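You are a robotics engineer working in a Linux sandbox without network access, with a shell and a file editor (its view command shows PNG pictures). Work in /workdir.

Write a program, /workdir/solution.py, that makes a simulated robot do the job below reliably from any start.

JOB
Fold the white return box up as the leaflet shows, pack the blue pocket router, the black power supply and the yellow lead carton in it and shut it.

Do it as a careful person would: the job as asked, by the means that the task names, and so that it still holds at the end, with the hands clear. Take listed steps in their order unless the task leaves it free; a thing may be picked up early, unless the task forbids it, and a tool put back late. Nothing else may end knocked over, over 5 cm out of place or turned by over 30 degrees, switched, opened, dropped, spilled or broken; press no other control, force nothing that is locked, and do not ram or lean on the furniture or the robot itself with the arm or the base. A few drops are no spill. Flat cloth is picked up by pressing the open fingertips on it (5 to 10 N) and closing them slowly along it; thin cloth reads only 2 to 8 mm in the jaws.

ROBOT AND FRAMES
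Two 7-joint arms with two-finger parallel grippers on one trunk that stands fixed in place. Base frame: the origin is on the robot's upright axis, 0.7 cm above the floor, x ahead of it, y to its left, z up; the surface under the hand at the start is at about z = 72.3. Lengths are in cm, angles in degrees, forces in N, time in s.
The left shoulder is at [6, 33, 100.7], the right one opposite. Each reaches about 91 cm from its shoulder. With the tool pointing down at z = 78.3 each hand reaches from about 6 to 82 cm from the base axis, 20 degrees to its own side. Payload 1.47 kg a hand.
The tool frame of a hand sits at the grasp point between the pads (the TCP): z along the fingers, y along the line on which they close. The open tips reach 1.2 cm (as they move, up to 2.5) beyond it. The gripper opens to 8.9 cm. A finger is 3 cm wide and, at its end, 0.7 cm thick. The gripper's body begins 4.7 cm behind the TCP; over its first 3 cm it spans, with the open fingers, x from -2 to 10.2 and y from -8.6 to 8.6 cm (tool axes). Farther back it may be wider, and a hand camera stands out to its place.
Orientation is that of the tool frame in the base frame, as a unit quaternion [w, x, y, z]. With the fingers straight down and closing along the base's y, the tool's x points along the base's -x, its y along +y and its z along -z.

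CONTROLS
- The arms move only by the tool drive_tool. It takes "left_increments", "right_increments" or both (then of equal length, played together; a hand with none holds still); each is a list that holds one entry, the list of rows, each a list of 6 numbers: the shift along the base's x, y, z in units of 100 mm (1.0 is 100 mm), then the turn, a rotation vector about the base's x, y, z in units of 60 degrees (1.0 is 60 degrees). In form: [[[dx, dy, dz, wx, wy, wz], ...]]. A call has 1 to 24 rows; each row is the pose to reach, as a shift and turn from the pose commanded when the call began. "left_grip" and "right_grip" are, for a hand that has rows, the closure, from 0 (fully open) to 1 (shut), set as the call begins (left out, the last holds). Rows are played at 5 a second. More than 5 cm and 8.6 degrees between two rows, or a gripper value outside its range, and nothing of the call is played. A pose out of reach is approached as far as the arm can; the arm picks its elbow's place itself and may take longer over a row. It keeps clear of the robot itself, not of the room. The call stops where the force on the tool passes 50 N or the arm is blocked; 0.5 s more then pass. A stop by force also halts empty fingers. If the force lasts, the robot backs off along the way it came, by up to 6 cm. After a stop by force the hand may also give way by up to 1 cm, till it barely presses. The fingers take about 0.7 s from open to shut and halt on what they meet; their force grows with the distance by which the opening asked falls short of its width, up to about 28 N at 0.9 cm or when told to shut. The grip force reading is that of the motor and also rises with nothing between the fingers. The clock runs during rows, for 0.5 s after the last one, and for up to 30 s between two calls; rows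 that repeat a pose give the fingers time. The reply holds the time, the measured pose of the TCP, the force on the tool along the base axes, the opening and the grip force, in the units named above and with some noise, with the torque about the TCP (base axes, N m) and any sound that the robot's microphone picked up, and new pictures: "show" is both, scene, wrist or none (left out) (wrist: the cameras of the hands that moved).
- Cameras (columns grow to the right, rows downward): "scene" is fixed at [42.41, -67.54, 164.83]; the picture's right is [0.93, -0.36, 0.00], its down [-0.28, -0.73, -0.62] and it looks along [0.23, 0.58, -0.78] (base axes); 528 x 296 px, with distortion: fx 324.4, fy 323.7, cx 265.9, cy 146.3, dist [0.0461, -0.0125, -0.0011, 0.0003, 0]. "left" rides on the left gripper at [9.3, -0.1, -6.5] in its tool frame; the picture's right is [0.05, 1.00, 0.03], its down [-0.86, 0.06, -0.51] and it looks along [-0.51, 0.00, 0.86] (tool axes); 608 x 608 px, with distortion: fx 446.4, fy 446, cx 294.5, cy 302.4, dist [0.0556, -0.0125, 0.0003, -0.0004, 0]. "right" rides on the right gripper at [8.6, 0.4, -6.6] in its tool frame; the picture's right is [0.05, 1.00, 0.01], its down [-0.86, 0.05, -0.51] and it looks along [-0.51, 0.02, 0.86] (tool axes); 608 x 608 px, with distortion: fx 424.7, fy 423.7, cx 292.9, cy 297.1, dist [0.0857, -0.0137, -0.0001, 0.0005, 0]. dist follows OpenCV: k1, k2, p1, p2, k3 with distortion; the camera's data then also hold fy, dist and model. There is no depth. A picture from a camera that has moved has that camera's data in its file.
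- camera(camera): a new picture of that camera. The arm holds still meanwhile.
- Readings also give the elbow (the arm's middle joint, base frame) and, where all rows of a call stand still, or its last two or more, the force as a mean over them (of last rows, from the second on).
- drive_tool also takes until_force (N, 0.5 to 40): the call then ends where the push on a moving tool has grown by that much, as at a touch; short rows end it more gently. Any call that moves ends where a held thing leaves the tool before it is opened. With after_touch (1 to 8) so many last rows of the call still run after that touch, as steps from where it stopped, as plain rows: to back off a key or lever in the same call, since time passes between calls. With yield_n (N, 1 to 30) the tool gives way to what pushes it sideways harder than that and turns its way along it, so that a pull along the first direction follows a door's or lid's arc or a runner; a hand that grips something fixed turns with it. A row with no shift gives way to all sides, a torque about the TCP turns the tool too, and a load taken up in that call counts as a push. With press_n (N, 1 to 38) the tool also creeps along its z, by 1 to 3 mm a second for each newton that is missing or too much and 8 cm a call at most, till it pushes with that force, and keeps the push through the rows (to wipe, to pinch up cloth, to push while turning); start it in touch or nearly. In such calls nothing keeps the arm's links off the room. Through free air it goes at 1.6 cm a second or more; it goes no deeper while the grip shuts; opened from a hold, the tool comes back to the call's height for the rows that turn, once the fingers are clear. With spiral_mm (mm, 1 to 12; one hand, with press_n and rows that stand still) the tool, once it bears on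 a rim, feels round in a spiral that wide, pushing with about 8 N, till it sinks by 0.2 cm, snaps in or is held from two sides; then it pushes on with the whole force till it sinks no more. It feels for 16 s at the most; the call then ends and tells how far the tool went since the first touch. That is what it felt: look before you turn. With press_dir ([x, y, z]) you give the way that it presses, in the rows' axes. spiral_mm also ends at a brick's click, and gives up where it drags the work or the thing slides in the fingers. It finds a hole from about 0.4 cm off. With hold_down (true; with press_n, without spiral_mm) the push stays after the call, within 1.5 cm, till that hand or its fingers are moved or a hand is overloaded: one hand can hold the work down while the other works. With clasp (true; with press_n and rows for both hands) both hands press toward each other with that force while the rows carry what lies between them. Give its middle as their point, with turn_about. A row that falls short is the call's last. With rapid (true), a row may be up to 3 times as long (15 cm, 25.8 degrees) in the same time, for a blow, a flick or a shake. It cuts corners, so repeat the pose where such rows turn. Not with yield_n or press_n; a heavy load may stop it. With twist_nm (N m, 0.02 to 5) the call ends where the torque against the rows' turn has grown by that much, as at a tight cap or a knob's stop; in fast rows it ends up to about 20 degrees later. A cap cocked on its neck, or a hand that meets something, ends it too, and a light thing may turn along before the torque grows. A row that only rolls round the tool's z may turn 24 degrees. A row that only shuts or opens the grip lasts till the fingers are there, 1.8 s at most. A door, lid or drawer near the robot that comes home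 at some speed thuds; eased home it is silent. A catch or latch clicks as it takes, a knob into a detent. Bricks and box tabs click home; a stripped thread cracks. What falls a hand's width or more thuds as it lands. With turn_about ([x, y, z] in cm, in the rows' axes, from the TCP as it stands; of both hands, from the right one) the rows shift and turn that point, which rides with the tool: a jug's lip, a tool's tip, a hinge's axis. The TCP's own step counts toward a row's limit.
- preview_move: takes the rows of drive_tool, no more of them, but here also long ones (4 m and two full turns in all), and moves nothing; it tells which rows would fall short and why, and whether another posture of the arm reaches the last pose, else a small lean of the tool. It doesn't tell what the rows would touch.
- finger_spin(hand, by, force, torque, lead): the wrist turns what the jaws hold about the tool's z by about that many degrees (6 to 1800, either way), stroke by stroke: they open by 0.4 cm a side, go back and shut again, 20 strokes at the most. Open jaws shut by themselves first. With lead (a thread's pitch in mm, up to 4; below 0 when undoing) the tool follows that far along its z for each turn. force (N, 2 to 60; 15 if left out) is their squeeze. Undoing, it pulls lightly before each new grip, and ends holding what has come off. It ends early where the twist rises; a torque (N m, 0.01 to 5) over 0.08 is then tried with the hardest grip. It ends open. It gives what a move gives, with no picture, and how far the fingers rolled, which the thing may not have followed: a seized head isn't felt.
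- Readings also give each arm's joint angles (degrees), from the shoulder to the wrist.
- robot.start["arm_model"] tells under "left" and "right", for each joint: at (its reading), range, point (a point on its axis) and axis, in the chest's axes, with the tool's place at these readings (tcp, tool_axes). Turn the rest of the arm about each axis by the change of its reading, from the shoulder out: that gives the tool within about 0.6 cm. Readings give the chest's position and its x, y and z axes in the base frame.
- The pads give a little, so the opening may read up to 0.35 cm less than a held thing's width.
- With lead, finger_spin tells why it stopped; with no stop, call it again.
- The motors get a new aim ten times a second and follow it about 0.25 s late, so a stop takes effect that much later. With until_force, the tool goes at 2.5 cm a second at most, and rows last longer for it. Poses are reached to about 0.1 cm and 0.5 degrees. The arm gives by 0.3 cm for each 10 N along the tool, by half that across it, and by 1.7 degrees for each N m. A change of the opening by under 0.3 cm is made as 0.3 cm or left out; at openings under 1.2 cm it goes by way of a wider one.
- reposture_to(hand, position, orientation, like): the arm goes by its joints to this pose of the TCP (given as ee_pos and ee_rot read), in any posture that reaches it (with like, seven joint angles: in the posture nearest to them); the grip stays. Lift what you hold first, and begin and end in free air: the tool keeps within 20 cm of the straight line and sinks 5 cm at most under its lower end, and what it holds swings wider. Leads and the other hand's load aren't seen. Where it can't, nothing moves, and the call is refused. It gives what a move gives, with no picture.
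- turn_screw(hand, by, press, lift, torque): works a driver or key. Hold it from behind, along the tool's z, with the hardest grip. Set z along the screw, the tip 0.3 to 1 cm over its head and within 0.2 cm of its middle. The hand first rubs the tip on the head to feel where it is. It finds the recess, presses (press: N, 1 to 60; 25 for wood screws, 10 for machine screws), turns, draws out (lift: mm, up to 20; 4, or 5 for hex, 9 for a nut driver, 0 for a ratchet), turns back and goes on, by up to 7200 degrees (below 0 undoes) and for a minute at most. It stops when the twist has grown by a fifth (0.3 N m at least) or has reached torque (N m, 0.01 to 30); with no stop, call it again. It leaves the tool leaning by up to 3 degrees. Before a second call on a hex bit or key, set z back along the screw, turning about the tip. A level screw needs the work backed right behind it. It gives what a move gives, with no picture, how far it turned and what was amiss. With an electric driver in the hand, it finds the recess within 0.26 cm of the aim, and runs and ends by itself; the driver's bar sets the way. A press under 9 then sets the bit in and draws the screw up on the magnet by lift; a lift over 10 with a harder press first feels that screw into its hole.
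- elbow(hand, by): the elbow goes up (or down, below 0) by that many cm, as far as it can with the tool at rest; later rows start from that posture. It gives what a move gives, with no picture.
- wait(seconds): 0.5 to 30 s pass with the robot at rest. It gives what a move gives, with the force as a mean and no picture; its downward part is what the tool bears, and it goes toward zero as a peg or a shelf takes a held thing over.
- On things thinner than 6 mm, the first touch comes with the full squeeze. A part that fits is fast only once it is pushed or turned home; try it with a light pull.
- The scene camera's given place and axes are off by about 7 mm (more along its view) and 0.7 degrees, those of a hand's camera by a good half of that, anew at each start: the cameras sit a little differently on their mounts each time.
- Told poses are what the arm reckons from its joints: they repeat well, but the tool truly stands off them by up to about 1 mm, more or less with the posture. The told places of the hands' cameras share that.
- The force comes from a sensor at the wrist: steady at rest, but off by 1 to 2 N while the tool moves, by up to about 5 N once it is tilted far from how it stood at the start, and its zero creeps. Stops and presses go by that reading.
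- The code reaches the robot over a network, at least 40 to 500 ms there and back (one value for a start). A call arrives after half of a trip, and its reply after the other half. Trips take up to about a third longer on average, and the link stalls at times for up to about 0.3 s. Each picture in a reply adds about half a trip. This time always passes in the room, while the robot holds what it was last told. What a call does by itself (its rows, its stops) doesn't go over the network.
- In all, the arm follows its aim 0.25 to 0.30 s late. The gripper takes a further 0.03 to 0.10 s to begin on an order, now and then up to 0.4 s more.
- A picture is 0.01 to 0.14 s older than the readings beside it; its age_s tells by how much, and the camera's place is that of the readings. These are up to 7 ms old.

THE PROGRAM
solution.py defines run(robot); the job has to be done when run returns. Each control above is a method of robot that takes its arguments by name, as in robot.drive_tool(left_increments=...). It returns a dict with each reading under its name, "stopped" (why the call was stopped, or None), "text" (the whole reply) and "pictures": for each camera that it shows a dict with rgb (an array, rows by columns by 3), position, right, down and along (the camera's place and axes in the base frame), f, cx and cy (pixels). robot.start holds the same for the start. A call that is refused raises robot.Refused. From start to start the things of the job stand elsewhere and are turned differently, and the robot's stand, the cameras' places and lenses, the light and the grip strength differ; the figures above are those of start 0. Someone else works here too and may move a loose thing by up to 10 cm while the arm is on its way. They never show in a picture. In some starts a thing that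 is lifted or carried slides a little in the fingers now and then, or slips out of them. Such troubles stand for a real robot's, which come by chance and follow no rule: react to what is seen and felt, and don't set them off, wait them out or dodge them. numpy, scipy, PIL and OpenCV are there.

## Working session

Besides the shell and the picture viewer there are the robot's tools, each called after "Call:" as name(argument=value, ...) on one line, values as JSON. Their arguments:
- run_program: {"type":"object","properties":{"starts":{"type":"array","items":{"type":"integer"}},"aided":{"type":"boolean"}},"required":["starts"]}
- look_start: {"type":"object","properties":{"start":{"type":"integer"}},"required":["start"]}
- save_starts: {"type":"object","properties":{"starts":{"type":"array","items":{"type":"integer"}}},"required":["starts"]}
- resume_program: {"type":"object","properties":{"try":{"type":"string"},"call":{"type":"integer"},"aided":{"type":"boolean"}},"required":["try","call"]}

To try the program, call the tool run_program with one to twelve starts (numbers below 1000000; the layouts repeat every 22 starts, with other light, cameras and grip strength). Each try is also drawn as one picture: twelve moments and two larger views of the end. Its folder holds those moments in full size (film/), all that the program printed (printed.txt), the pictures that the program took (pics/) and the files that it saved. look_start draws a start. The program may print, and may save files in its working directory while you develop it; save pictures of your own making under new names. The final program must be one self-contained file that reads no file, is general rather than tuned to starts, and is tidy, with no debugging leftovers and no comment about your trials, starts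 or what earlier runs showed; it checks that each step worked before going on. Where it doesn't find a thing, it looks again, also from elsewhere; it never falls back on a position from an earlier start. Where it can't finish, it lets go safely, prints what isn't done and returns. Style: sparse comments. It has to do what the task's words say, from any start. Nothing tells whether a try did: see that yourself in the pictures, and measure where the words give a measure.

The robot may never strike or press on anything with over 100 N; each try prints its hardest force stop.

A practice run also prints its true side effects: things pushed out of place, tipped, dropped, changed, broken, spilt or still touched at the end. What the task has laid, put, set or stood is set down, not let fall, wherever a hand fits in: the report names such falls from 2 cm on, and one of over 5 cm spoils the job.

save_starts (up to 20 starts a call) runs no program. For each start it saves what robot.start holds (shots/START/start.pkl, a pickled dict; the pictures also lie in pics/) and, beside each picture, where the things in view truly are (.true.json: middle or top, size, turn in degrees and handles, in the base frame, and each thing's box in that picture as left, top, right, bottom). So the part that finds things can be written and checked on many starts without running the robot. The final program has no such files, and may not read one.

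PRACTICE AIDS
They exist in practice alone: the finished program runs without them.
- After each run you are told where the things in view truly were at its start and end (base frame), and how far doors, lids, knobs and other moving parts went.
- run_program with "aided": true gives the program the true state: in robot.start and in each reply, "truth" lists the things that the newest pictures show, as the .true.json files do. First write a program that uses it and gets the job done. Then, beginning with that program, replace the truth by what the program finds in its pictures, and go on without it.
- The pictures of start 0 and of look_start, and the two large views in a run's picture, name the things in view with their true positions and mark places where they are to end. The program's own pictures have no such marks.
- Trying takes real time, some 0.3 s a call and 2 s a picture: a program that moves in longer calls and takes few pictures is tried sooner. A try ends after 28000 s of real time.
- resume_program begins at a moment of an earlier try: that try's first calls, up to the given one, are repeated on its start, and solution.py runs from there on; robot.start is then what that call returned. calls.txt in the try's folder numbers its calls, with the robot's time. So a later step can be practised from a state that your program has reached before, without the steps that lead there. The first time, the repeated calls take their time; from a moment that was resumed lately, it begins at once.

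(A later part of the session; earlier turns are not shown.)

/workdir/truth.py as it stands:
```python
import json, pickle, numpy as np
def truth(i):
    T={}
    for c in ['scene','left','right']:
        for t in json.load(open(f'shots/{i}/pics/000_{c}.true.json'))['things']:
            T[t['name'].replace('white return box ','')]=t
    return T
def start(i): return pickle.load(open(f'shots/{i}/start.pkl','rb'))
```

View /workdir/v/scenes.png

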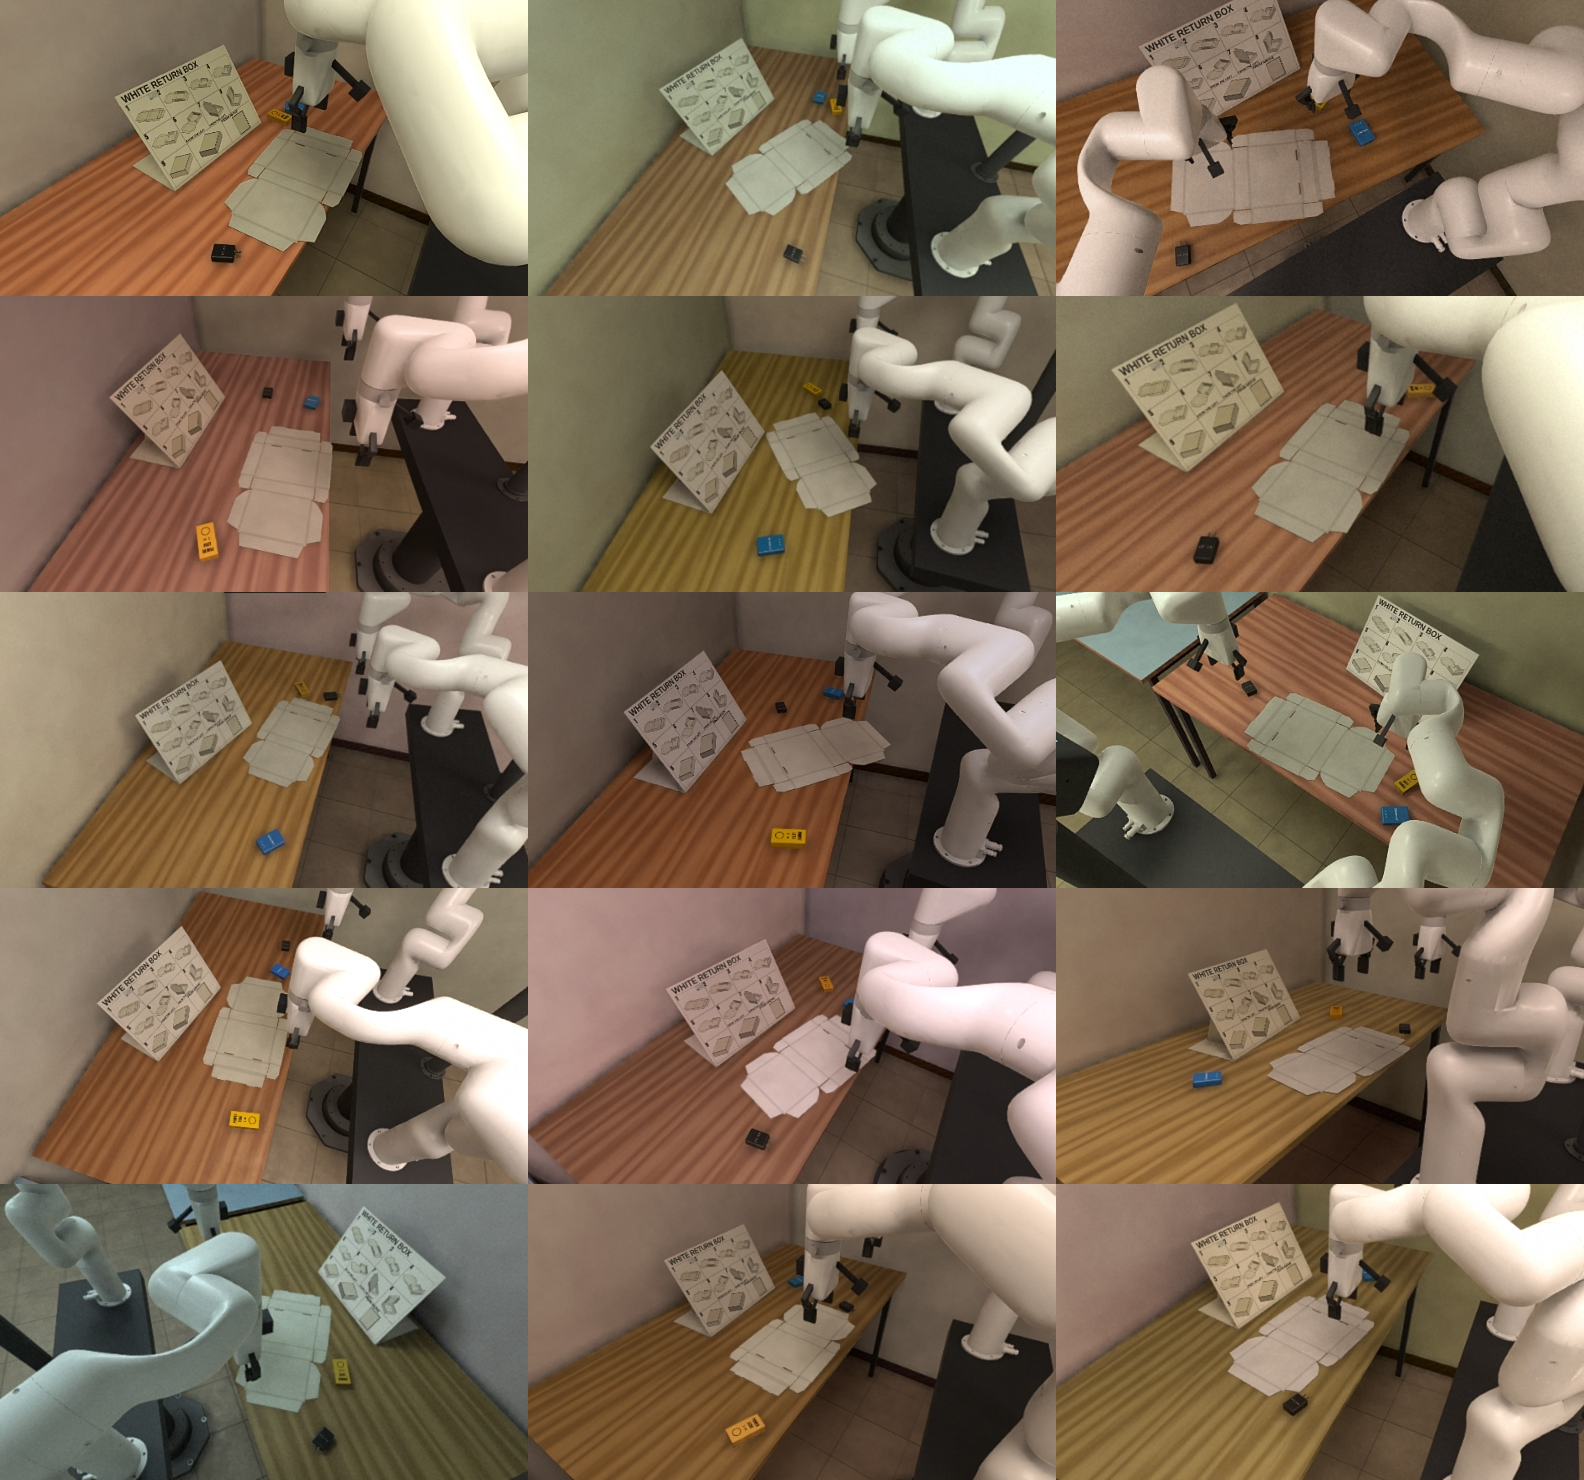

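```bash
cd /workdir; cat > lib0.py <<'E'
import numpy as np, cv2, json, pickle
from scipy.spatial.transform import Rotation as Rot

def quat_R(q): return Rot.from_quat([q[1],q[2],q[3],q[0]]).as_matrix()
def R_quat(R):
    q=Rot.from_matrix(R).as_quat(); return [float(q[3]),float(q[0]),float(q[1]),float(q[2])]
def rot(axis,deg):
    a=np.array(axis,float); return Rot.from_rotvec(a/np.linalg.norm(a)*np.radians(deg)).as_matrix()
DOWN=np.diag([-1.,1,-1])
class Bot:
    def __init__(s,robot):
        s.r=robot; s.last=robot.start
        s.cmd={h:s.pose(h) for h in ('left','right')}
    def pose(s,h): return np.array(s.last[h+'_ee_pos'],float),quat_R(s.last[h+'_ee_rot'])
    def go(s,step=4.0,astep=7.0,grip=None,**kw):
        goals={h:kw.pop(h) for h in ('left','right') if h in kw}
        n=1
        for h,(p,R) in goals.items():
            p0,R0=s.cmd[h]
            n=max(n,int(np.ceil(np.linalg.norm(np.array(p)-p0)/step)),int(np.ceil(np.degrees(Rot.from_matrix(R@R0.T).magnitude())/astep)))
        paths={}
        for h,(p,R) in goals.items():
            p0,R0=s.cmd[h]; w=Rot.from_matrix(R@R0.T).as_rotvec()
            paths[h]=[(p0+(np.array(p)-p0)*k/n,Rot.from_rotvec(w*k/n).as_matrix()@R0) for k in range(1,n+1)]
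        for i in range(0,n,24):
            a=dict(kw)
            for h in paths:
                p0,R0=s.cmd[h]
                a[h+'_increments']=[[[*map(float,(p-p0)/10),*map(float,np.degrees(Rot.from_matrix(R@R0.T).as_rotvec())/60)] for p,R in paths[h][i:i+24]]]
                if grip is not None: a[h+'_grip']=grip
            s.last=s.r.drive_tool(**a)
            for h in paths: s.cmd[h]=paths[h][i:i+24][-1] if not s.last['stopped'] else s.pose(h)
            if s.last['stopped']: print('STOP',s.last['stopped']); break
        return s.last
E
cat lib0.py > solution.py; cat >> solution.py <<'E'
def run(robot):
    b=Bot(robot)
    r=b.go(right=([35,-45,100],DOWN),left=([50,-8,100],rot([0,0,1],-5)@rot([0,1,0],-30)@DOWN))
    print(r['text'])
    r=robot.camera(camera='left'); print(r.keys(), r['text'])
    b.go(left=([62,-8,100],rot([0,0,1],-5)@rot([0,1,0],-35)@DOWN))
    robot.camera(camera='left')
    b.go(left=([72,0,100],rot([0,0,1],-5)@rot([0,1,0],-40)@DOWN))
    robot.camera(camera='left')
    b.go(left=([70,-16,100],rot([0,0,1],-5)@rot([0,1,0],-40)@DOWN))
    robot.camera(camera='left')
    b.go(left=([62,-8,100],rot([0,1,0],25)@DOWN))
    r=robot.camera(camera='left')
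    print(r.get('truth'))
    b.go(left=([64,12,100],rot([0,1,0],25)@DOWN))
    robot.camera(camera='left')
    print(b.last['text'])
E
```

```text
(no output)
```

Call:
run_program(starts=[1], aided=true)

```text
start 1: the program ran to its end; ended at 14 s after 12 calls; force stops 0; side effects: none; picture: runs/003_start1/film.png
truly, at the start (base frame, cm): white return box middle [61.2, -6.2, 73.7], turned -10.0 degrees; blue pocket router middle [58.2, -45.2, 74.5], turned -144.0 degrees; white return box inside top [61.2, -6.0, 73.8], turned -10.0 degrees; black power supply middle [50.4, 25.9, 74.6], turned 162.0 degrees; yellow lead carton middle [63.7, -30.7, 74.6], turned -171.0 degrees; white return box left lid wing middle [53.4, 16.3, 73.7], turned to 0.0 degrees (shut 90.0, open 0.0); white return box left back ear middle [50.7, 6.3, 73.7], turned to 0.0 degrees (shut 90.0, open 0.0); white return box left front ear middle [47.0, -14.6, 73.7], turned to -0.0 degrees (shut 90.0, open 0.0); white return box inner wall middle [58.5, -21.8, 73.7], turned to 0.0 degrees (shut 90.0, open 0.0); white return box wall top middle [58.9, -19.2, 73.7], turned to -0.0 degrees (shut 90.0, open 0.0); white return box left side middle [48.9, -4.0, 73.7], turned to 0.0 degrees (shut 90.0, open 0.0); white return box front wall middle [59.4, -16.6, 73.7], turned to -0.0 degrees (shut 90.0, open 0.0); white return box lid middle [64.7, 14.0, 73.7], turned to 0.0 degrees (shut 90.0, open 0.0); white return box back wall middle [63.0, 4.2, 73.7], turned to -0.0 degrees (shut 90.0, open 0.0); white return box lid flap middle [66.3, 23.5, 73.7], turned to 0.0 degrees (shut 90.0, open 0.0); white return box right front ear middle [71.7, -18.9, 73.7], turned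 to -0.0 degrees (shut 90.0, open 0.0)
truly, at the end (base frame, cm): white return box middle [61.2, -6.2, 73.7], turned -10.0 degrees; blue pocket router middle [58.2, -45.2, 74.5], turned -144.0 degrees; white return box inside top [61.2, -6.0, 73.8], turned -10.0 degrees; black power supply middle [50.4, 25.9, 74.6], turned 162.0 degrees; yellow lead carton middle [63.7, -30.7, 74.6], turned -171.0 degrees; white return box right back ear middle [75.3, 2.0, 73.7], turned to 0.0 degrees (shut 90.0, open 0.0); white return box back wall middle [63.0, 4.2, 73.7], turned to -0.0 degrees (shut 90.0, open 0.0); white return box right lid wing middle [76.1, 12.4, 73.7], turned to 0.0 degrees (shut 90.0, open 0.0); white return box lid middle [64.7, 14.0, 73.7], turned to 0.0 degrees (shut 90.0, open 0.0); white return box right side middle [73.5, -8.3, 73.7], turned to 0.0 degrees (shut 90.0, open 0.0); white return box lid flap middle [66.3, 23.5, 73.7], turned to 0.0 degrees (shut 90.0, open 0.0); white return box left back ear middle [50.7, 6.3, 73.7], turned to 0.0 degrees (shut 90.0, open 0.0); white return box left lid wing middle [53.4, 16.3, 73.7], turned to 0.0 degrees (shut 90.0, open 0.0); box leaflet middle [90.3, -15.9, 86.8], turned -98.0 degrees; white return box left side middle [48.9, -4.0, 73.7], turned to 0.0 degrees (shut 90.0, open 0.0); white return box right front ear middle [71.7, -18.9, 73.7], turned to -0.0 degrees (shut 90.0, open 0.0)
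truly, parts that move: white return box left lid wing turns from 90 (shut) to 0 (open) degrees: 0 at the start, 0 to 0 on the way, 0 at the end; white return box left back ear turns from 90 (shut) to 0 (open) degrees: 0 at the start, 0 to 0 on the way, 0 at the end; white return box left front ear turns from 90 (shut) to 0 (open) degrees: -0 at the start, -0 to -0 on the way, -0 at the end; white return box inner wall turns from 90 (shut) to 0 (open) degrees: 0 at the start, 0 to 0 on the way, 0 at the end; white return box wall top turns from 90 (shut) to 0 (open) degrees: -0 at the start, -0 to -0 on the way, -0 at the end; white return box left side turns from 90 (shut) to 0 (open) degrees: 0 at the start, 0 to 0 on the way, 0 at the end; white return box front wall turns from 90 (shut) to 0 (open) degrees: -0 at the start, -0 to -0 on the way, -0 at the end; white return box lid turns from 90 (shut) to 0 (open) degrees: 0 at the start, 0 to 0 on the way, 0 at the end
wall', 'centre': [59.4, -16.6, 73.7], 'moves': 'turns', 'axis': [-0.99, 0.17, 0.0], 'pivot': [59.8, -14.2, 73.7], 'now': -0.0, 'shut_open': [90.0, 0.0]}, {'name': 'box leaflet', 'centre': [90.3, -15.9, 86.8], 'size': [42.0, 19.3, 26.5], 'yaw': -98.0, 'tilt': 0, 'foot_top_z': [73.5, 100.0]}, {'name': 'white return box wall top', 'centre': [58.9, -19.2, 73.7], 'moves': 'turns', 'axis': [-0.99, 0.17, 0.0], 'pivot': [59.0, -18.9, 73.7], 'now': -0.0, 'shut_open': [90.0, 0.0]}, {'name': 'white return box inner wall', 'centre': [58.5, -21.8, 73.7], 'handles': [[58.2, -23.3, 73.7]], 'moves': 'turns', 'axis': [-0.99, 0.17, 0.0], 'pivot': [58.9, -19.5, 73.7], 'now': 0.0, 'shut_open': [90.0, 0.0]}, {'name': 'white return box right back ear', 'centre': [75.3, 2.0, 73.7], 'handles': [[75.2, 4.0, 73.7]], 'moves': 'turns',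 'axis': [0.99, -0.17, 0.0], 'pivot': [74.9, -0.6, 73.7], 'now': 0.0, 'shut_open': [90.0, 0.0]}, {'name': 'white return box back wall', 'centre': [63.0, 4.2, 73.7], 'moves': 'turns', 'axis': [0.99, -0.17, 0.0], 'pivot': [62.6, 1.9, 73.7], 'now': -0.0, 'shut_open': [90.0, 0.0]}, {'name': 'white return box left front ear', 'centre': [47.0, -14.6, 73.7], 'handles': [[47.6, -17.0, 73.7]], 'moves': 'turns', 'axis': [-0.99, 0.17, 0.0], 'pivot': [47.5, -11.7, 73.7], 'now': -0.0, 'shut_open': [90.0, 0.0]}, {'name': 'white return box left side', 'centre': [48.9, -4.0, 73.7], 'moves': 'turns', 'axis': [0.17, 0.99, 0.0], 'pivot': [51.2, -4.5, 73.7], 'now': 0.0, 'shut_open': [90.0, 0.0]}, {'name': 'white return box left back ear', 'centre': [50.7, 6.3, 73.7], 'handles': [[51.9, 8.1, 73.7]], 'moves': 'turns', 'axis': [0.99, -0.17, 0.0], 'pivot': [50.1, 3.7, 73.7], 'now': 0.0, 'shut_open': [90.0, 0.0]}]
t: 14.2
left_ee_pos: [70.15, 5.71, 99.96]
left_ee_rot: [0.223, 0.033, 0.974, -0.012]
left_contact_force: [0.4, -0.3, -0.3]
left_wrist_torque: [0.04, 0.03, 0.04]
left_gripper_width: 8.87
left_gripper_force: 0.0
left_joint angles: [31.9, 27.1, -8.6, 84.5, -6.6, 44.5, -155.2]
left_elbow: [21.68, 24.21, 124.42]
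right_ee_pos: [34.99, -44.99, 100.02]
right_ee_rot: [0.0, 0.0, 1.0, 0.0]
right_contact_force: [0.3, -0.2, 0.0]
right_wrist_torque: [0.03, 0.05, 0.0]
right_gripper_width: 8.87
right_gripper_force: 0.1
right_joint angles: [57.9, -68.2, -50.9, 136.1, -46.6, 97.9, -155.0]
right_elbow: [-4.32, -57.21, 114.71]
left joints allow a turn about the tool's z of: [20.0, -360.0]
chest position: [0.01, 0.02, 100.7]
chest axes: [[1.0, 0.0, 0.0], [0.0, 1.0, 0.0], [0.0, 0.0, 1.0]]
```

```bash
cd /workdir; ls runs runs/003_start1 runs/003_start1/*/; cut -c1-300 runs/003_start1/printed.txt | grep -v '^right\|^chest'; cat runs/003_start1/calls.txt | cut -c1-200
```

```text
runs:
003_start1

runs/003_start1:
calls.txt
film
film.png
pics
printed.txt
solution.py

runs/003_start1/film/:
00_0s.png
01_0s.png
02_6s.png
03_6s.png
04_6s.png
05_6s.png
06_11s.png
07_11s.png
08_11s.png
09_11s.png
10_14s.png
11_14s.png

runs/003_start1/pics/:
000_left.json
000_left.png
000_right.json
000_right.png
000_scene.json
000_scene.png
002_left.json
002_left.png
004_left.json
004_left.png
007_left.json
007_left.png
009_left.json
009_left.png
011_left.json
011_left.png
014_left.json
014_left.png
t: 1.9
left_ee_pos: [50.01, -7.98, 100.13]
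left_ee_rot: [0.259, 0.042, 0.965, -0.01]
left_contact_force: [0.6, -0.2, 0.1]
left_wrist_torque: [0.02, 0.05, 0.04]
left_gripper_width: 8.87
left_gripper_force: 0.1
left_joint angles: [55.3, 9.7, -7.3, 108.0, -28.4, 43.3, -119.0]
left_elbow: [12.29, 25.11, 128.7]
left joints allow a turn about the tool's z of: [50.0, -300.0]
dict_keys(['stopped', 'text', 'taken', 'truth', 'pictures']) taken
[{'name': 'white return box', 'centre': [61.2, -6.2, 73.7], 'size': [20.3, 16.3, 0.3], 'yaw': -10.0, 'tilt': 0, 'foot_top_z': [73.5, 73.8]}, {'name': 'blue pocket router', 'centre': [58.2, -45.2, 74.5], 'size': [5.2, 7.7, 2.0], 'yaw': -144.0, 'tilt': 0, 'foot_top_z': [73.5, 75.6]}, {'name': 'white r
t: 14.2
left_ee_pos: [70.15, 5.71, 99.96]
left_ee_rot: [0.223, 0.033, 0.974, -0.012]
left_contact_force: [0.4, -0.3, -0.3]
left_wrist_torque: [0.04, 0.03, 0.04]
left_gripper_width: 8.87
left_gripper_force: 0.0
left_joint angles: [31.9, 27.1, -8.6, 84.5, -6.6, 44.5, -155.2]
left_elbow: [21.68, 24.21, 124.42]
left joints allow a turn about the tool's z of: [20.0, -360.0]
1 1.9 s drive_tool
2 2.1 s camera
3 3.7 s drive_tool
4 3.9 s camera
5 6.2 s drive_tool
6 6.5 s camera
7 8.3 s drive_tool
8 8.5 s camera
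9 11.1 s drive_tool
10 11.3 s camera
11 14.2 s drive_tool
12 14.3 s camera
```

View /workdir/runs/003_start1/film.png

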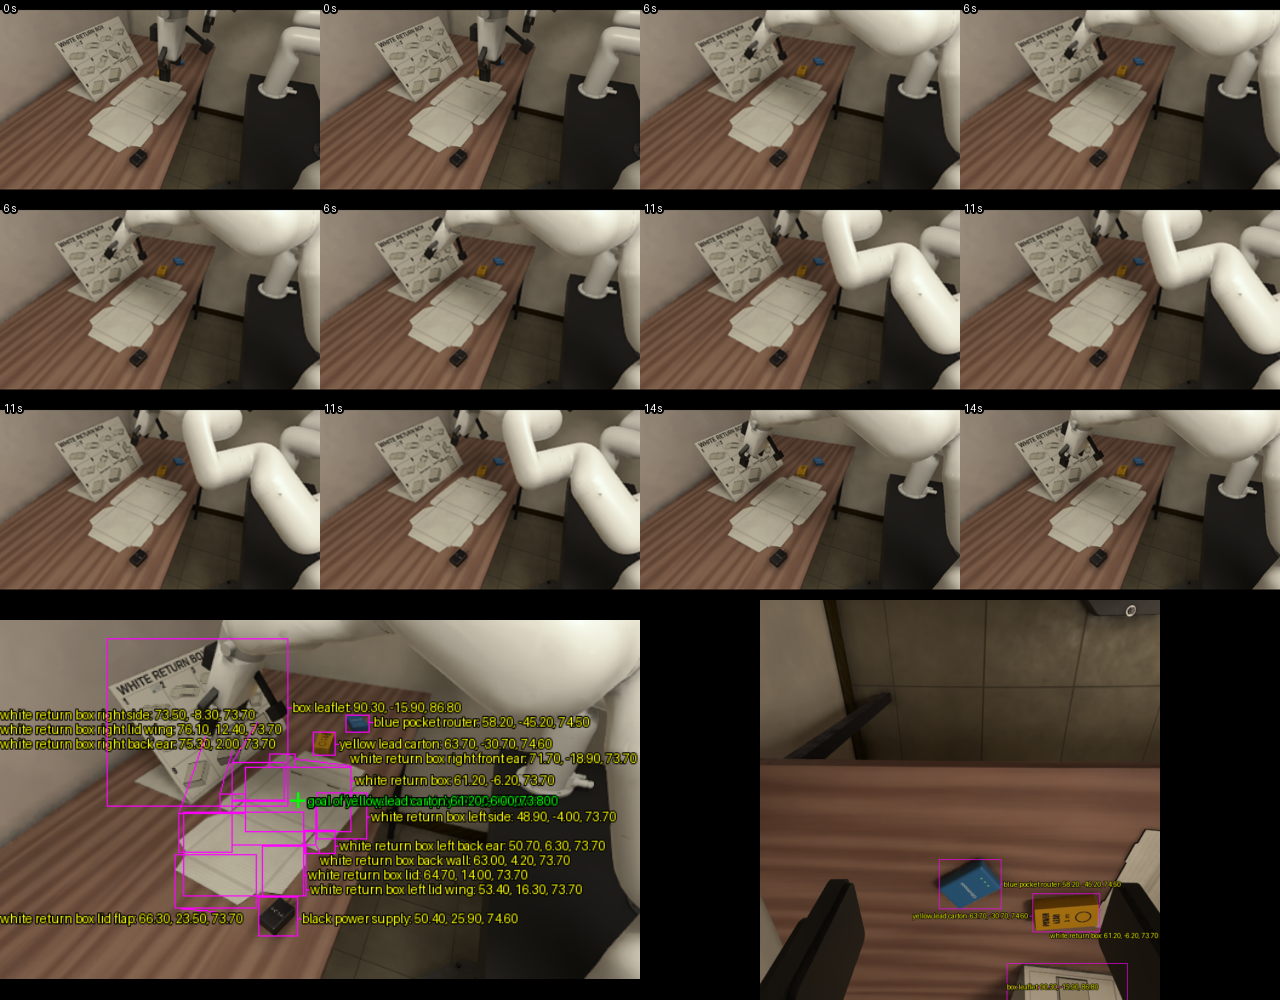

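```bash
cd /workdir; for f in runs/003_start1/pics/0*_left.json; do echo $f; cut -c1-160 $f; echo; done; grep -v "^\[{" runs/003_start1/printed.txt | tail -22; python3 -c "
import cv2, numpy as np
ims=[cv2.imread(f'runs/003_start1/pics/{i:03d}_left.png')[::-1,::-1] for i in [2,4,7,9,11,14]]
cv2.imwrite('v/a.png', np.vstack([np.hstack(ims[i*3:i*3+3]) for i in range(2)]))
"
```

```text
runs/003_start1/pics/000_left.json
{"position": [34.62, 13.8, 112.14], "right": [-0.0348, 0.9953, -0.0907], "down": [0.8541, 0.0768, 0.5145], "along": [0.519, -0.0596, -0.8527], "f": 390.3, "cx":

runs/003_start1/pics/002_left.json
{"position": [38.47, -7.3, 101.0], "right": [0.1061, 0.9899, -0.0939], "down": [0.4864, 0.0306, 0.8732], "along": [0.8673, -0.1383, -0.4783], "f": 390.3, "cx": 

runs/003_start1/pics/004_left.json
{"position": [50.51, -7.22, 99.98], "right": [0.1103, 0.9895, -0.0936], "down": [0.4125, 0.0401, 0.9101], "along": [0.9043, -0.139, -0.4037], "f": 390.3, "cx": 

runs/003_start1/pics/007_left.json
{"position": [60.49, 0.7, 98.94], "right": [0.1193, 0.9887, -0.0903], "down": [0.3275, 0.0467, 0.9437], "along": [0.9373, -0.1421, -0.3182], "f": 390.3, "cx": 3

runs/003_start1/pics/009_left.json
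{"position": [58.44, -15.39, 98.96], "right": [0.1193, 0.9888, -0.0899], "down": [0.328, 0.0462, 0.9435], "along": [0.9371, -0.142, -0.3188], "f": 390.3, "cx": 

runs/003_start1/pics/011_left.json
{"position": [56.78, -13.57, 101.83], "right": [0.0801, 0.9912, -0.1054], "down": [0.5506, 0.0441, 0.8336], "along": [0.8309, -0.1248, -0.5423], "f": 390.3, "cx

runs/003_start1/pics/014_left.json
{"position": [58.74, 6.3, 101.8], "right": [0.0803, 0.9913, -0.1051], "down": [0.5502, 0.0439, 0.8339], "along": [0.8311, -0.1248, -0.5418], "f": 390.3, "cx": 3

chest axes: [[1.0, -0.0001, 0.0], [0.0001, 1.0, -0.0001], [0.0, 0.0001, 1.0]]
dict_keys(['stopped', 'text', 'taken', 'truth', 'pictures']) taken
t: 14.2
left_ee_pos: [70.15, 5.71, 99.96]
left_ee_rot: [0.223, 0.033, 0.974, -0.012]
left_contact_force: [0.4, -0.3, -0.3]
left_wrist_torque: [0.04, 0.03, 0.04]
left_gripper_width: 8.87
left_gripper_force: 0.0
left_joint angles: [31.9, 27.1, -8.6, 84.5, -6.6, 44.5, -155.2]
left_elbow: [21.68, 24.21, 124.42]
right_ee_pos: [34.99, -44.99, 100.02]
right_ee_rot: [0.0, 0.0, 1.0, 0.0]
right_contact_force: [0.3, -0.2, 0.0]
right_wrist_torque: [0.03, 0.05, 0.0]
right_gripper_width: 8.87
right_gripper_force: 0.1
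right_joint angles: [57.9, -68.2, -50.9, 136.1, -46.6, 97.9, -155.0]
right_elbow: [-4.32, -57.21, 114.71]
left joints allow a turn about the tool's z of: [20.0, -360.0]
chest position: [0.01, 0.02, 100.7]
chest axes: [[1.0, 0.0, 0.0], [0.0, 1.0, 0.0], [0.0, 0.0, 1.0]]
```

View /workdir/v/a.png

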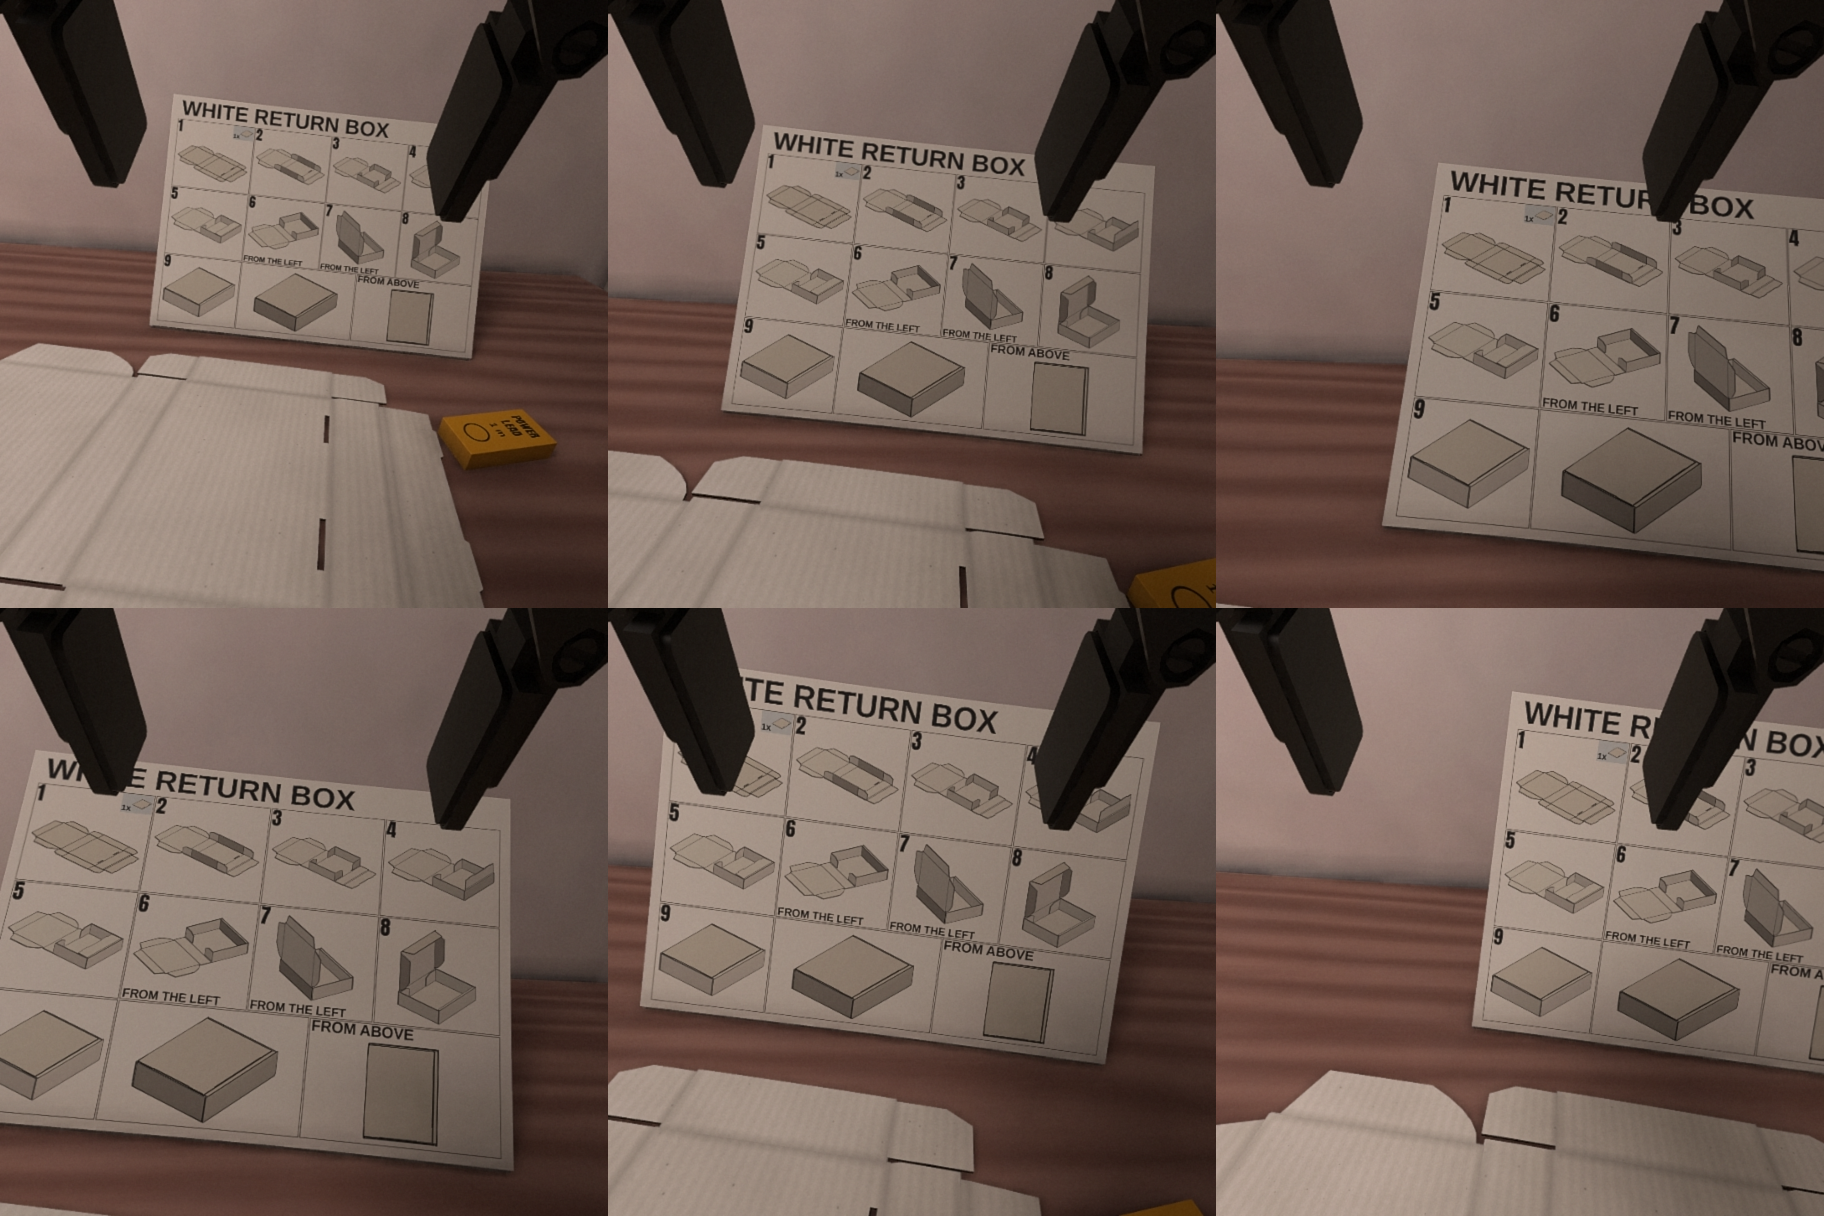

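```bash
cd /workdir; python3 -c "
import cv2, numpy as np
im=cv2.imread(f'runs/003_start1/pics/009_left.png')[::-1,::-1][170:560,0:520]
im=cv2.resize(im,None,fx=3,fy=3,interpolation=cv2.INTER_CUBIC)
g=cv2.cvtColor(im,cv2.COLOR_BGR2GRAY).astype(float)
cv2.imwrite('v/a.png', np.clip((g-30)*2,0,255))
"
```

```text
[ WARN:0@0.078] global loadsave.cpp:1063 imwrite_ Unsupported depth image for selected encoder is fallbacked to CV_8U.
```

View /workdir/v/a.png

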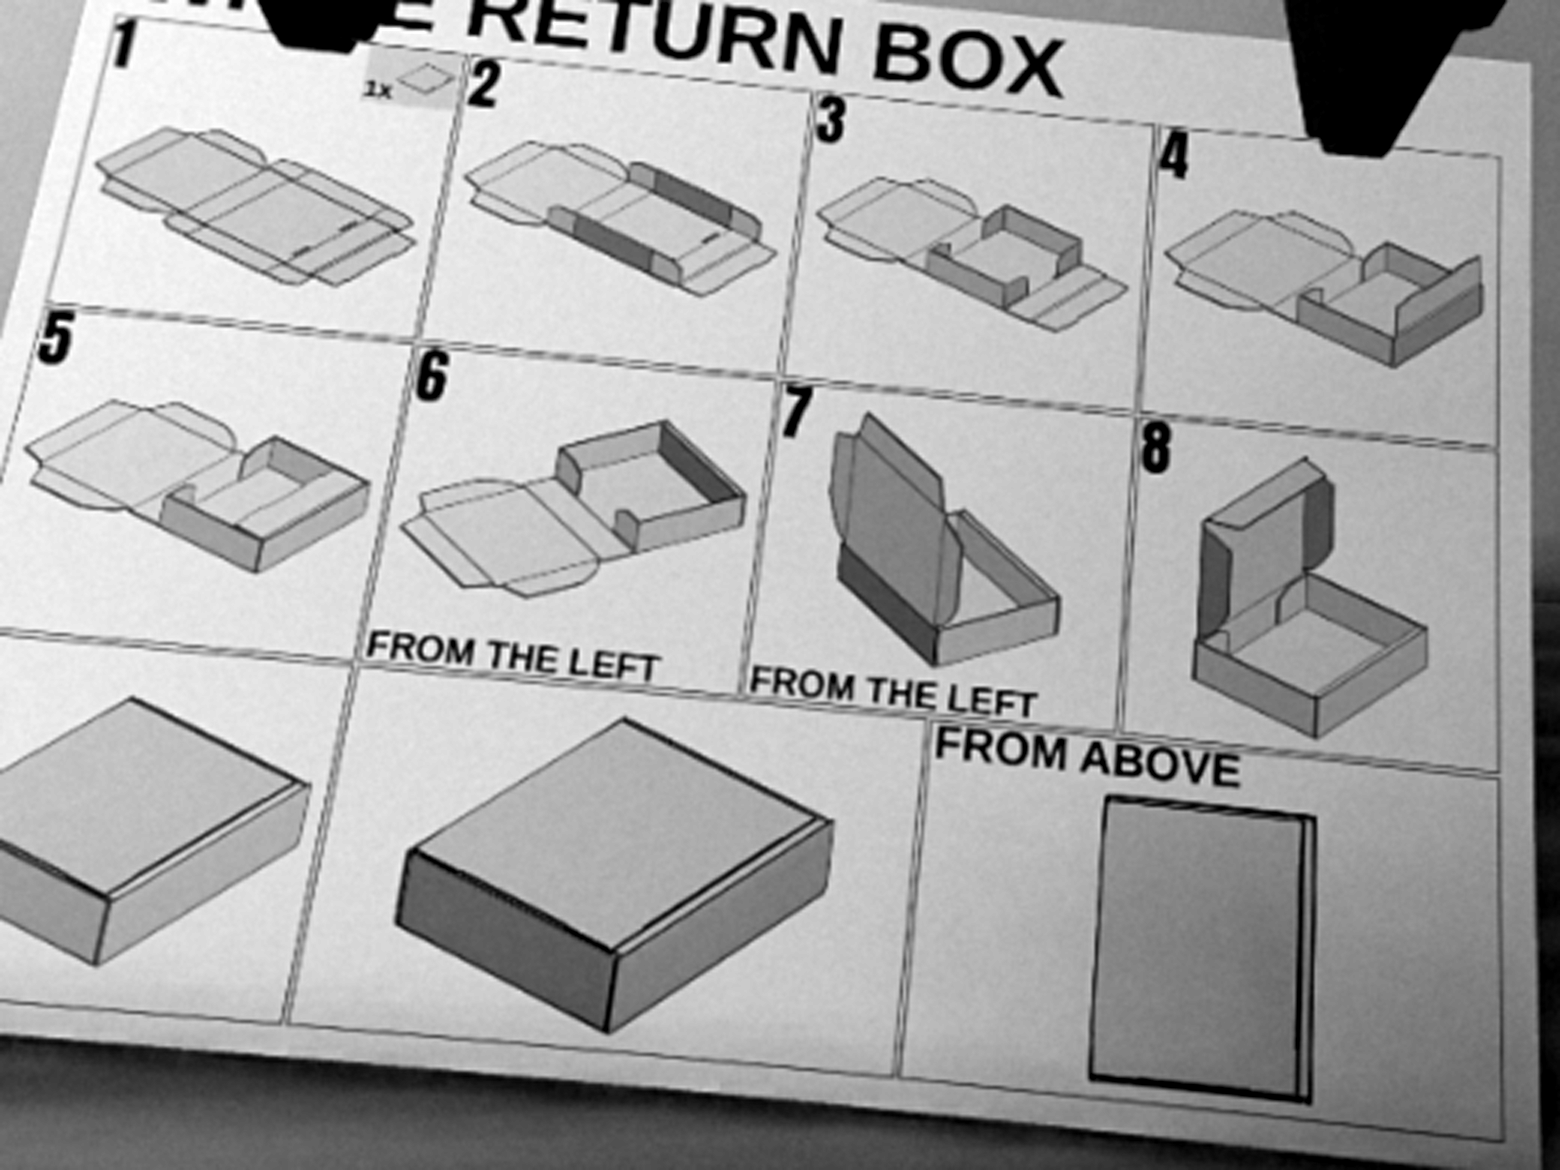

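```bash
cd /workdir; python3 -c "import matplotlib; print(matplotlib.__version__)"; which gcc g++
cat lib0.py > solution.py; cat >> solution.py <<'E'
LOG=open('log.txt','w')
def log(*a): print(*a,file=LOG,flush=True)
def run(robot):
    b=Bot(robot)
    def shot(h,name):
        r=robot.camera(camera=h); pickle.dump((r,{k:v for k,v in b.last.items() if k!='pictures'}),open(name+'.pkl','wb'))
    def rep(h,p,R,**k):
        b.last=robot.reposture_to(hand=h,position=list(map(float,p)),orientation=R_quat(R),**k); b.cmd[h]=b.pose(h); log(b.last['text'])
    b.go(right=([35,-45,100],DOWN))
    for i,(p,yaw) in enumerate([([55,-14,95],90),([56,2,95],90),([56,12,92],90)]):
        log(b.go(left=(p,rot([0,0,1],yaw)@rot([0,1,0],20)@DOWN))['text']); shot('left',f'top{i}')
    b.go(left=([40,30,100],rot([0,0,1],90)@DOWN))
    for i,(p,yaw) in enumerate([([55,-16,95],-90),([55,-4,95],-90)]):
        log(b.go(right=(p,rot([0,0,1],yaw)@rot([0,1,0],20)@DOWN))['text']); shot('right',f'top{i+3}')
    b.go(right=([40,-10,100],rot([0,0,1],-90)@DOWN))
    log(b.go(left=([40,16,108],rot([0,0,1],90)@rot([0,1,0],-62)@DOWN))['text'])
    log(b.go(right=([40,-10,100],rot([0,0,1],-180)@DOWN))['text']); shot('left','g0')
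    b.go(right=([40,-10,100],rot([0,0,1],-270)@DOWN)); shot('left','g1')
    for i,g in enumerate([.5,1]):
        b.go(right=b.cmd['right'],grip=g); log(b.last['text']); shot('left',f'g{i+2}')
    b.go(right=([40,4,105],rot([0,0,1],-270)@DOWN)); shot('left','g4')
    b.go(right=([40,4,105],rot([0,0,1],-180)@DOWN)); shot('left','g5')
    log(robot.preview_move(right_increments=[[[2,0,0,0,0,0],[6,0,0,0,0,0]]]))
    log(b.go(right=([90,-45,110],rot([0,0,1],-180)@DOWN)))
E
```

```text
Traceback (most recent call last):
  File "<string>", line 1, in <module>
    import matplotlib; print(matplotlib.__version__)
    ^^^^^^^^^^^^^^^^^
ModuleNotFoundError: No module named 'matplotlib'
which: no gcc in (/usr/local/sbin:/usr/local/bin:/usr/sbin:/usr/bin:/sbin:/bin)
which: no g++ in (/usr/local/sbin:/usr/local/bin:/usr/sbin:/usr/bin:/sbin:/bin)
```

Call:
run_program(starts=[7], aided=true)

```text
start 7: the program ran to its end; ended at 47 s after 28 calls; force stops 0; side effects: none; picture: runs/004_start7/film.png
truly, at the start (base frame, cm): white return box middle [55.1, -11.3, 72.9], turned 3.0 degrees; blue pocket router middle [51.0, -36.8, 73.8], turned 72.0 degrees; white return box inside top [55.1, -11.1, 73.1], turned 3.0 degrees; black power supply middle [58.2, 32.3, 73.9], turned -36.0 degrees; yellow lead carton middle [66.0, -35.7, 73.9], turned 14.0 degrees; white return box left lid wing middle [42.6, 8.9, 72.9], turned to 0.0 degrees (shut 90.0, open 0.0); white return box lid middle [54.1, 9.2, 72.9], turned to 0.0 degrees (shut 90.0, open 0.0); white return box left back ear middle [42.1, -1.5, 72.9], turned to 0.0 degrees (shut 90.0, open 0.0); white return box back wall middle [54.6, -0.8, 72.9], turned to -0.0 degrees (shut 90.0,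 open 0.0); white return box lid flap middle [53.6, 18.7, 72.9], turned to 0.0 degrees (shut 90.0, open 0.0); white return box left side middle [42.6, -12.0, 72.9], turned to 0.0 degrees (shut 90.0, open 0.0); white return box right lid wing middle [65.6, 10.1, 72.9], turned to 0.0 degrees (shut 90.0, open 0.0); white return box right back ear middle [67.1, -0.2, 72.9], turned to 0.0 degrees (shut 90.0, open 0.0); white return box left front ear middle [43.2, -22.7, 72.9], turned to -0.0 degrees (shut 90.0, open 0.0); white return box inner wall middle [55.9, -27.1, 72.9], turned to 0.0 degrees (shut 90.0, open 0.0); white return box wall top middle [55.8, -24.5, 72.9], turned to -0.0 degrees (shut 90.0, open 0.0)
truly, at the end (base frame, cm): white return box middle [55.1, -11.3, 72.9], turned 3.0 degrees; blue pocket router middle [51.0, -36.8, 73.8], turned 72.0 degrees; white return box inside top [55.1, -11.1, 73.1], turned 3.0 degrees; black power supply middle [58.2, 32.3, 73.9], turned -36.0 degrees; yellow lead carton middle [66.0, -35.7, 73.9], turned 14.0 degrees; white return box right front ear middle [68.2, -21.4, 72.9], turned to -0.0 degrees (shut 90.0, open 0.0); white return box lid flap middle [53.6, 18.7, 72.9], turned to 0.0 degrees (shut 90.0, open 0.0); white return box inner wall middle [55.9, -27.1, 72.9], turned to 0.0 degrees (shut 90.0, open 0.0); white return box lid middle [54.1, 9.2, 72.9], turned to 0.0 degrees (shut 90.0, open 0.0); white return box wall top middle [55.8, -24.5, 72.9], turned to -0.0 degrees (shut 90.0, open 0.0); white return box front wall middle [55.7, -21.8, 72.9], turned to -0.0 degrees (shut 90.0, open 0.0); box leaflet middle [87.7, -11.9, 86.1], turned -84.0 degrees; white return box back wall middle [54.6,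 -0.8, 72.9], turned to -0.0 degrees (shut 90.0, open 0.0); white return box right side middle [67.6, -10.7, 72.9], turned to 0.0 degrees (shut 90.0, open 0.0)
truly, parts that move: white return box left lid wing turns from 90 (shut) to 0 (open) degrees: 0 at the start, 0 to 0 on the way, 0 at the end; white return box lid turns from 90 (shut) to 0 (open) degrees: 0 at the start, 0 to 0 on the way, 0 at the end; white return box left back ear turns from 90 (shut) to 0 (open) degrees: 0 at the start, 0 to 0 on the way, 0 at the end; white return box back wall turns from 90 (shut) to 0 (open) degrees: -0 at the start, -0 to -0 on the way, -0 at the end; white return box lid flap turns from 90 (shut) to 0 (open) degrees: 0 at the start, 0 to 0 on the way, 0 at the end; white return box left side turns from 90 (shut) to 0 (open) degrees: 0 at the start, 0 to 0 on the way, 0 at the end; white return box right lid wing turns from 90 (shut) to 0 (open) degrees: 0 at the start, 0 to 0 on the way, 0 at the end; white return box right back ear turns from 90 (shut) to 0 (open) degrees: 0 at the start, 0 to 0 on the way, 0 at the end
```

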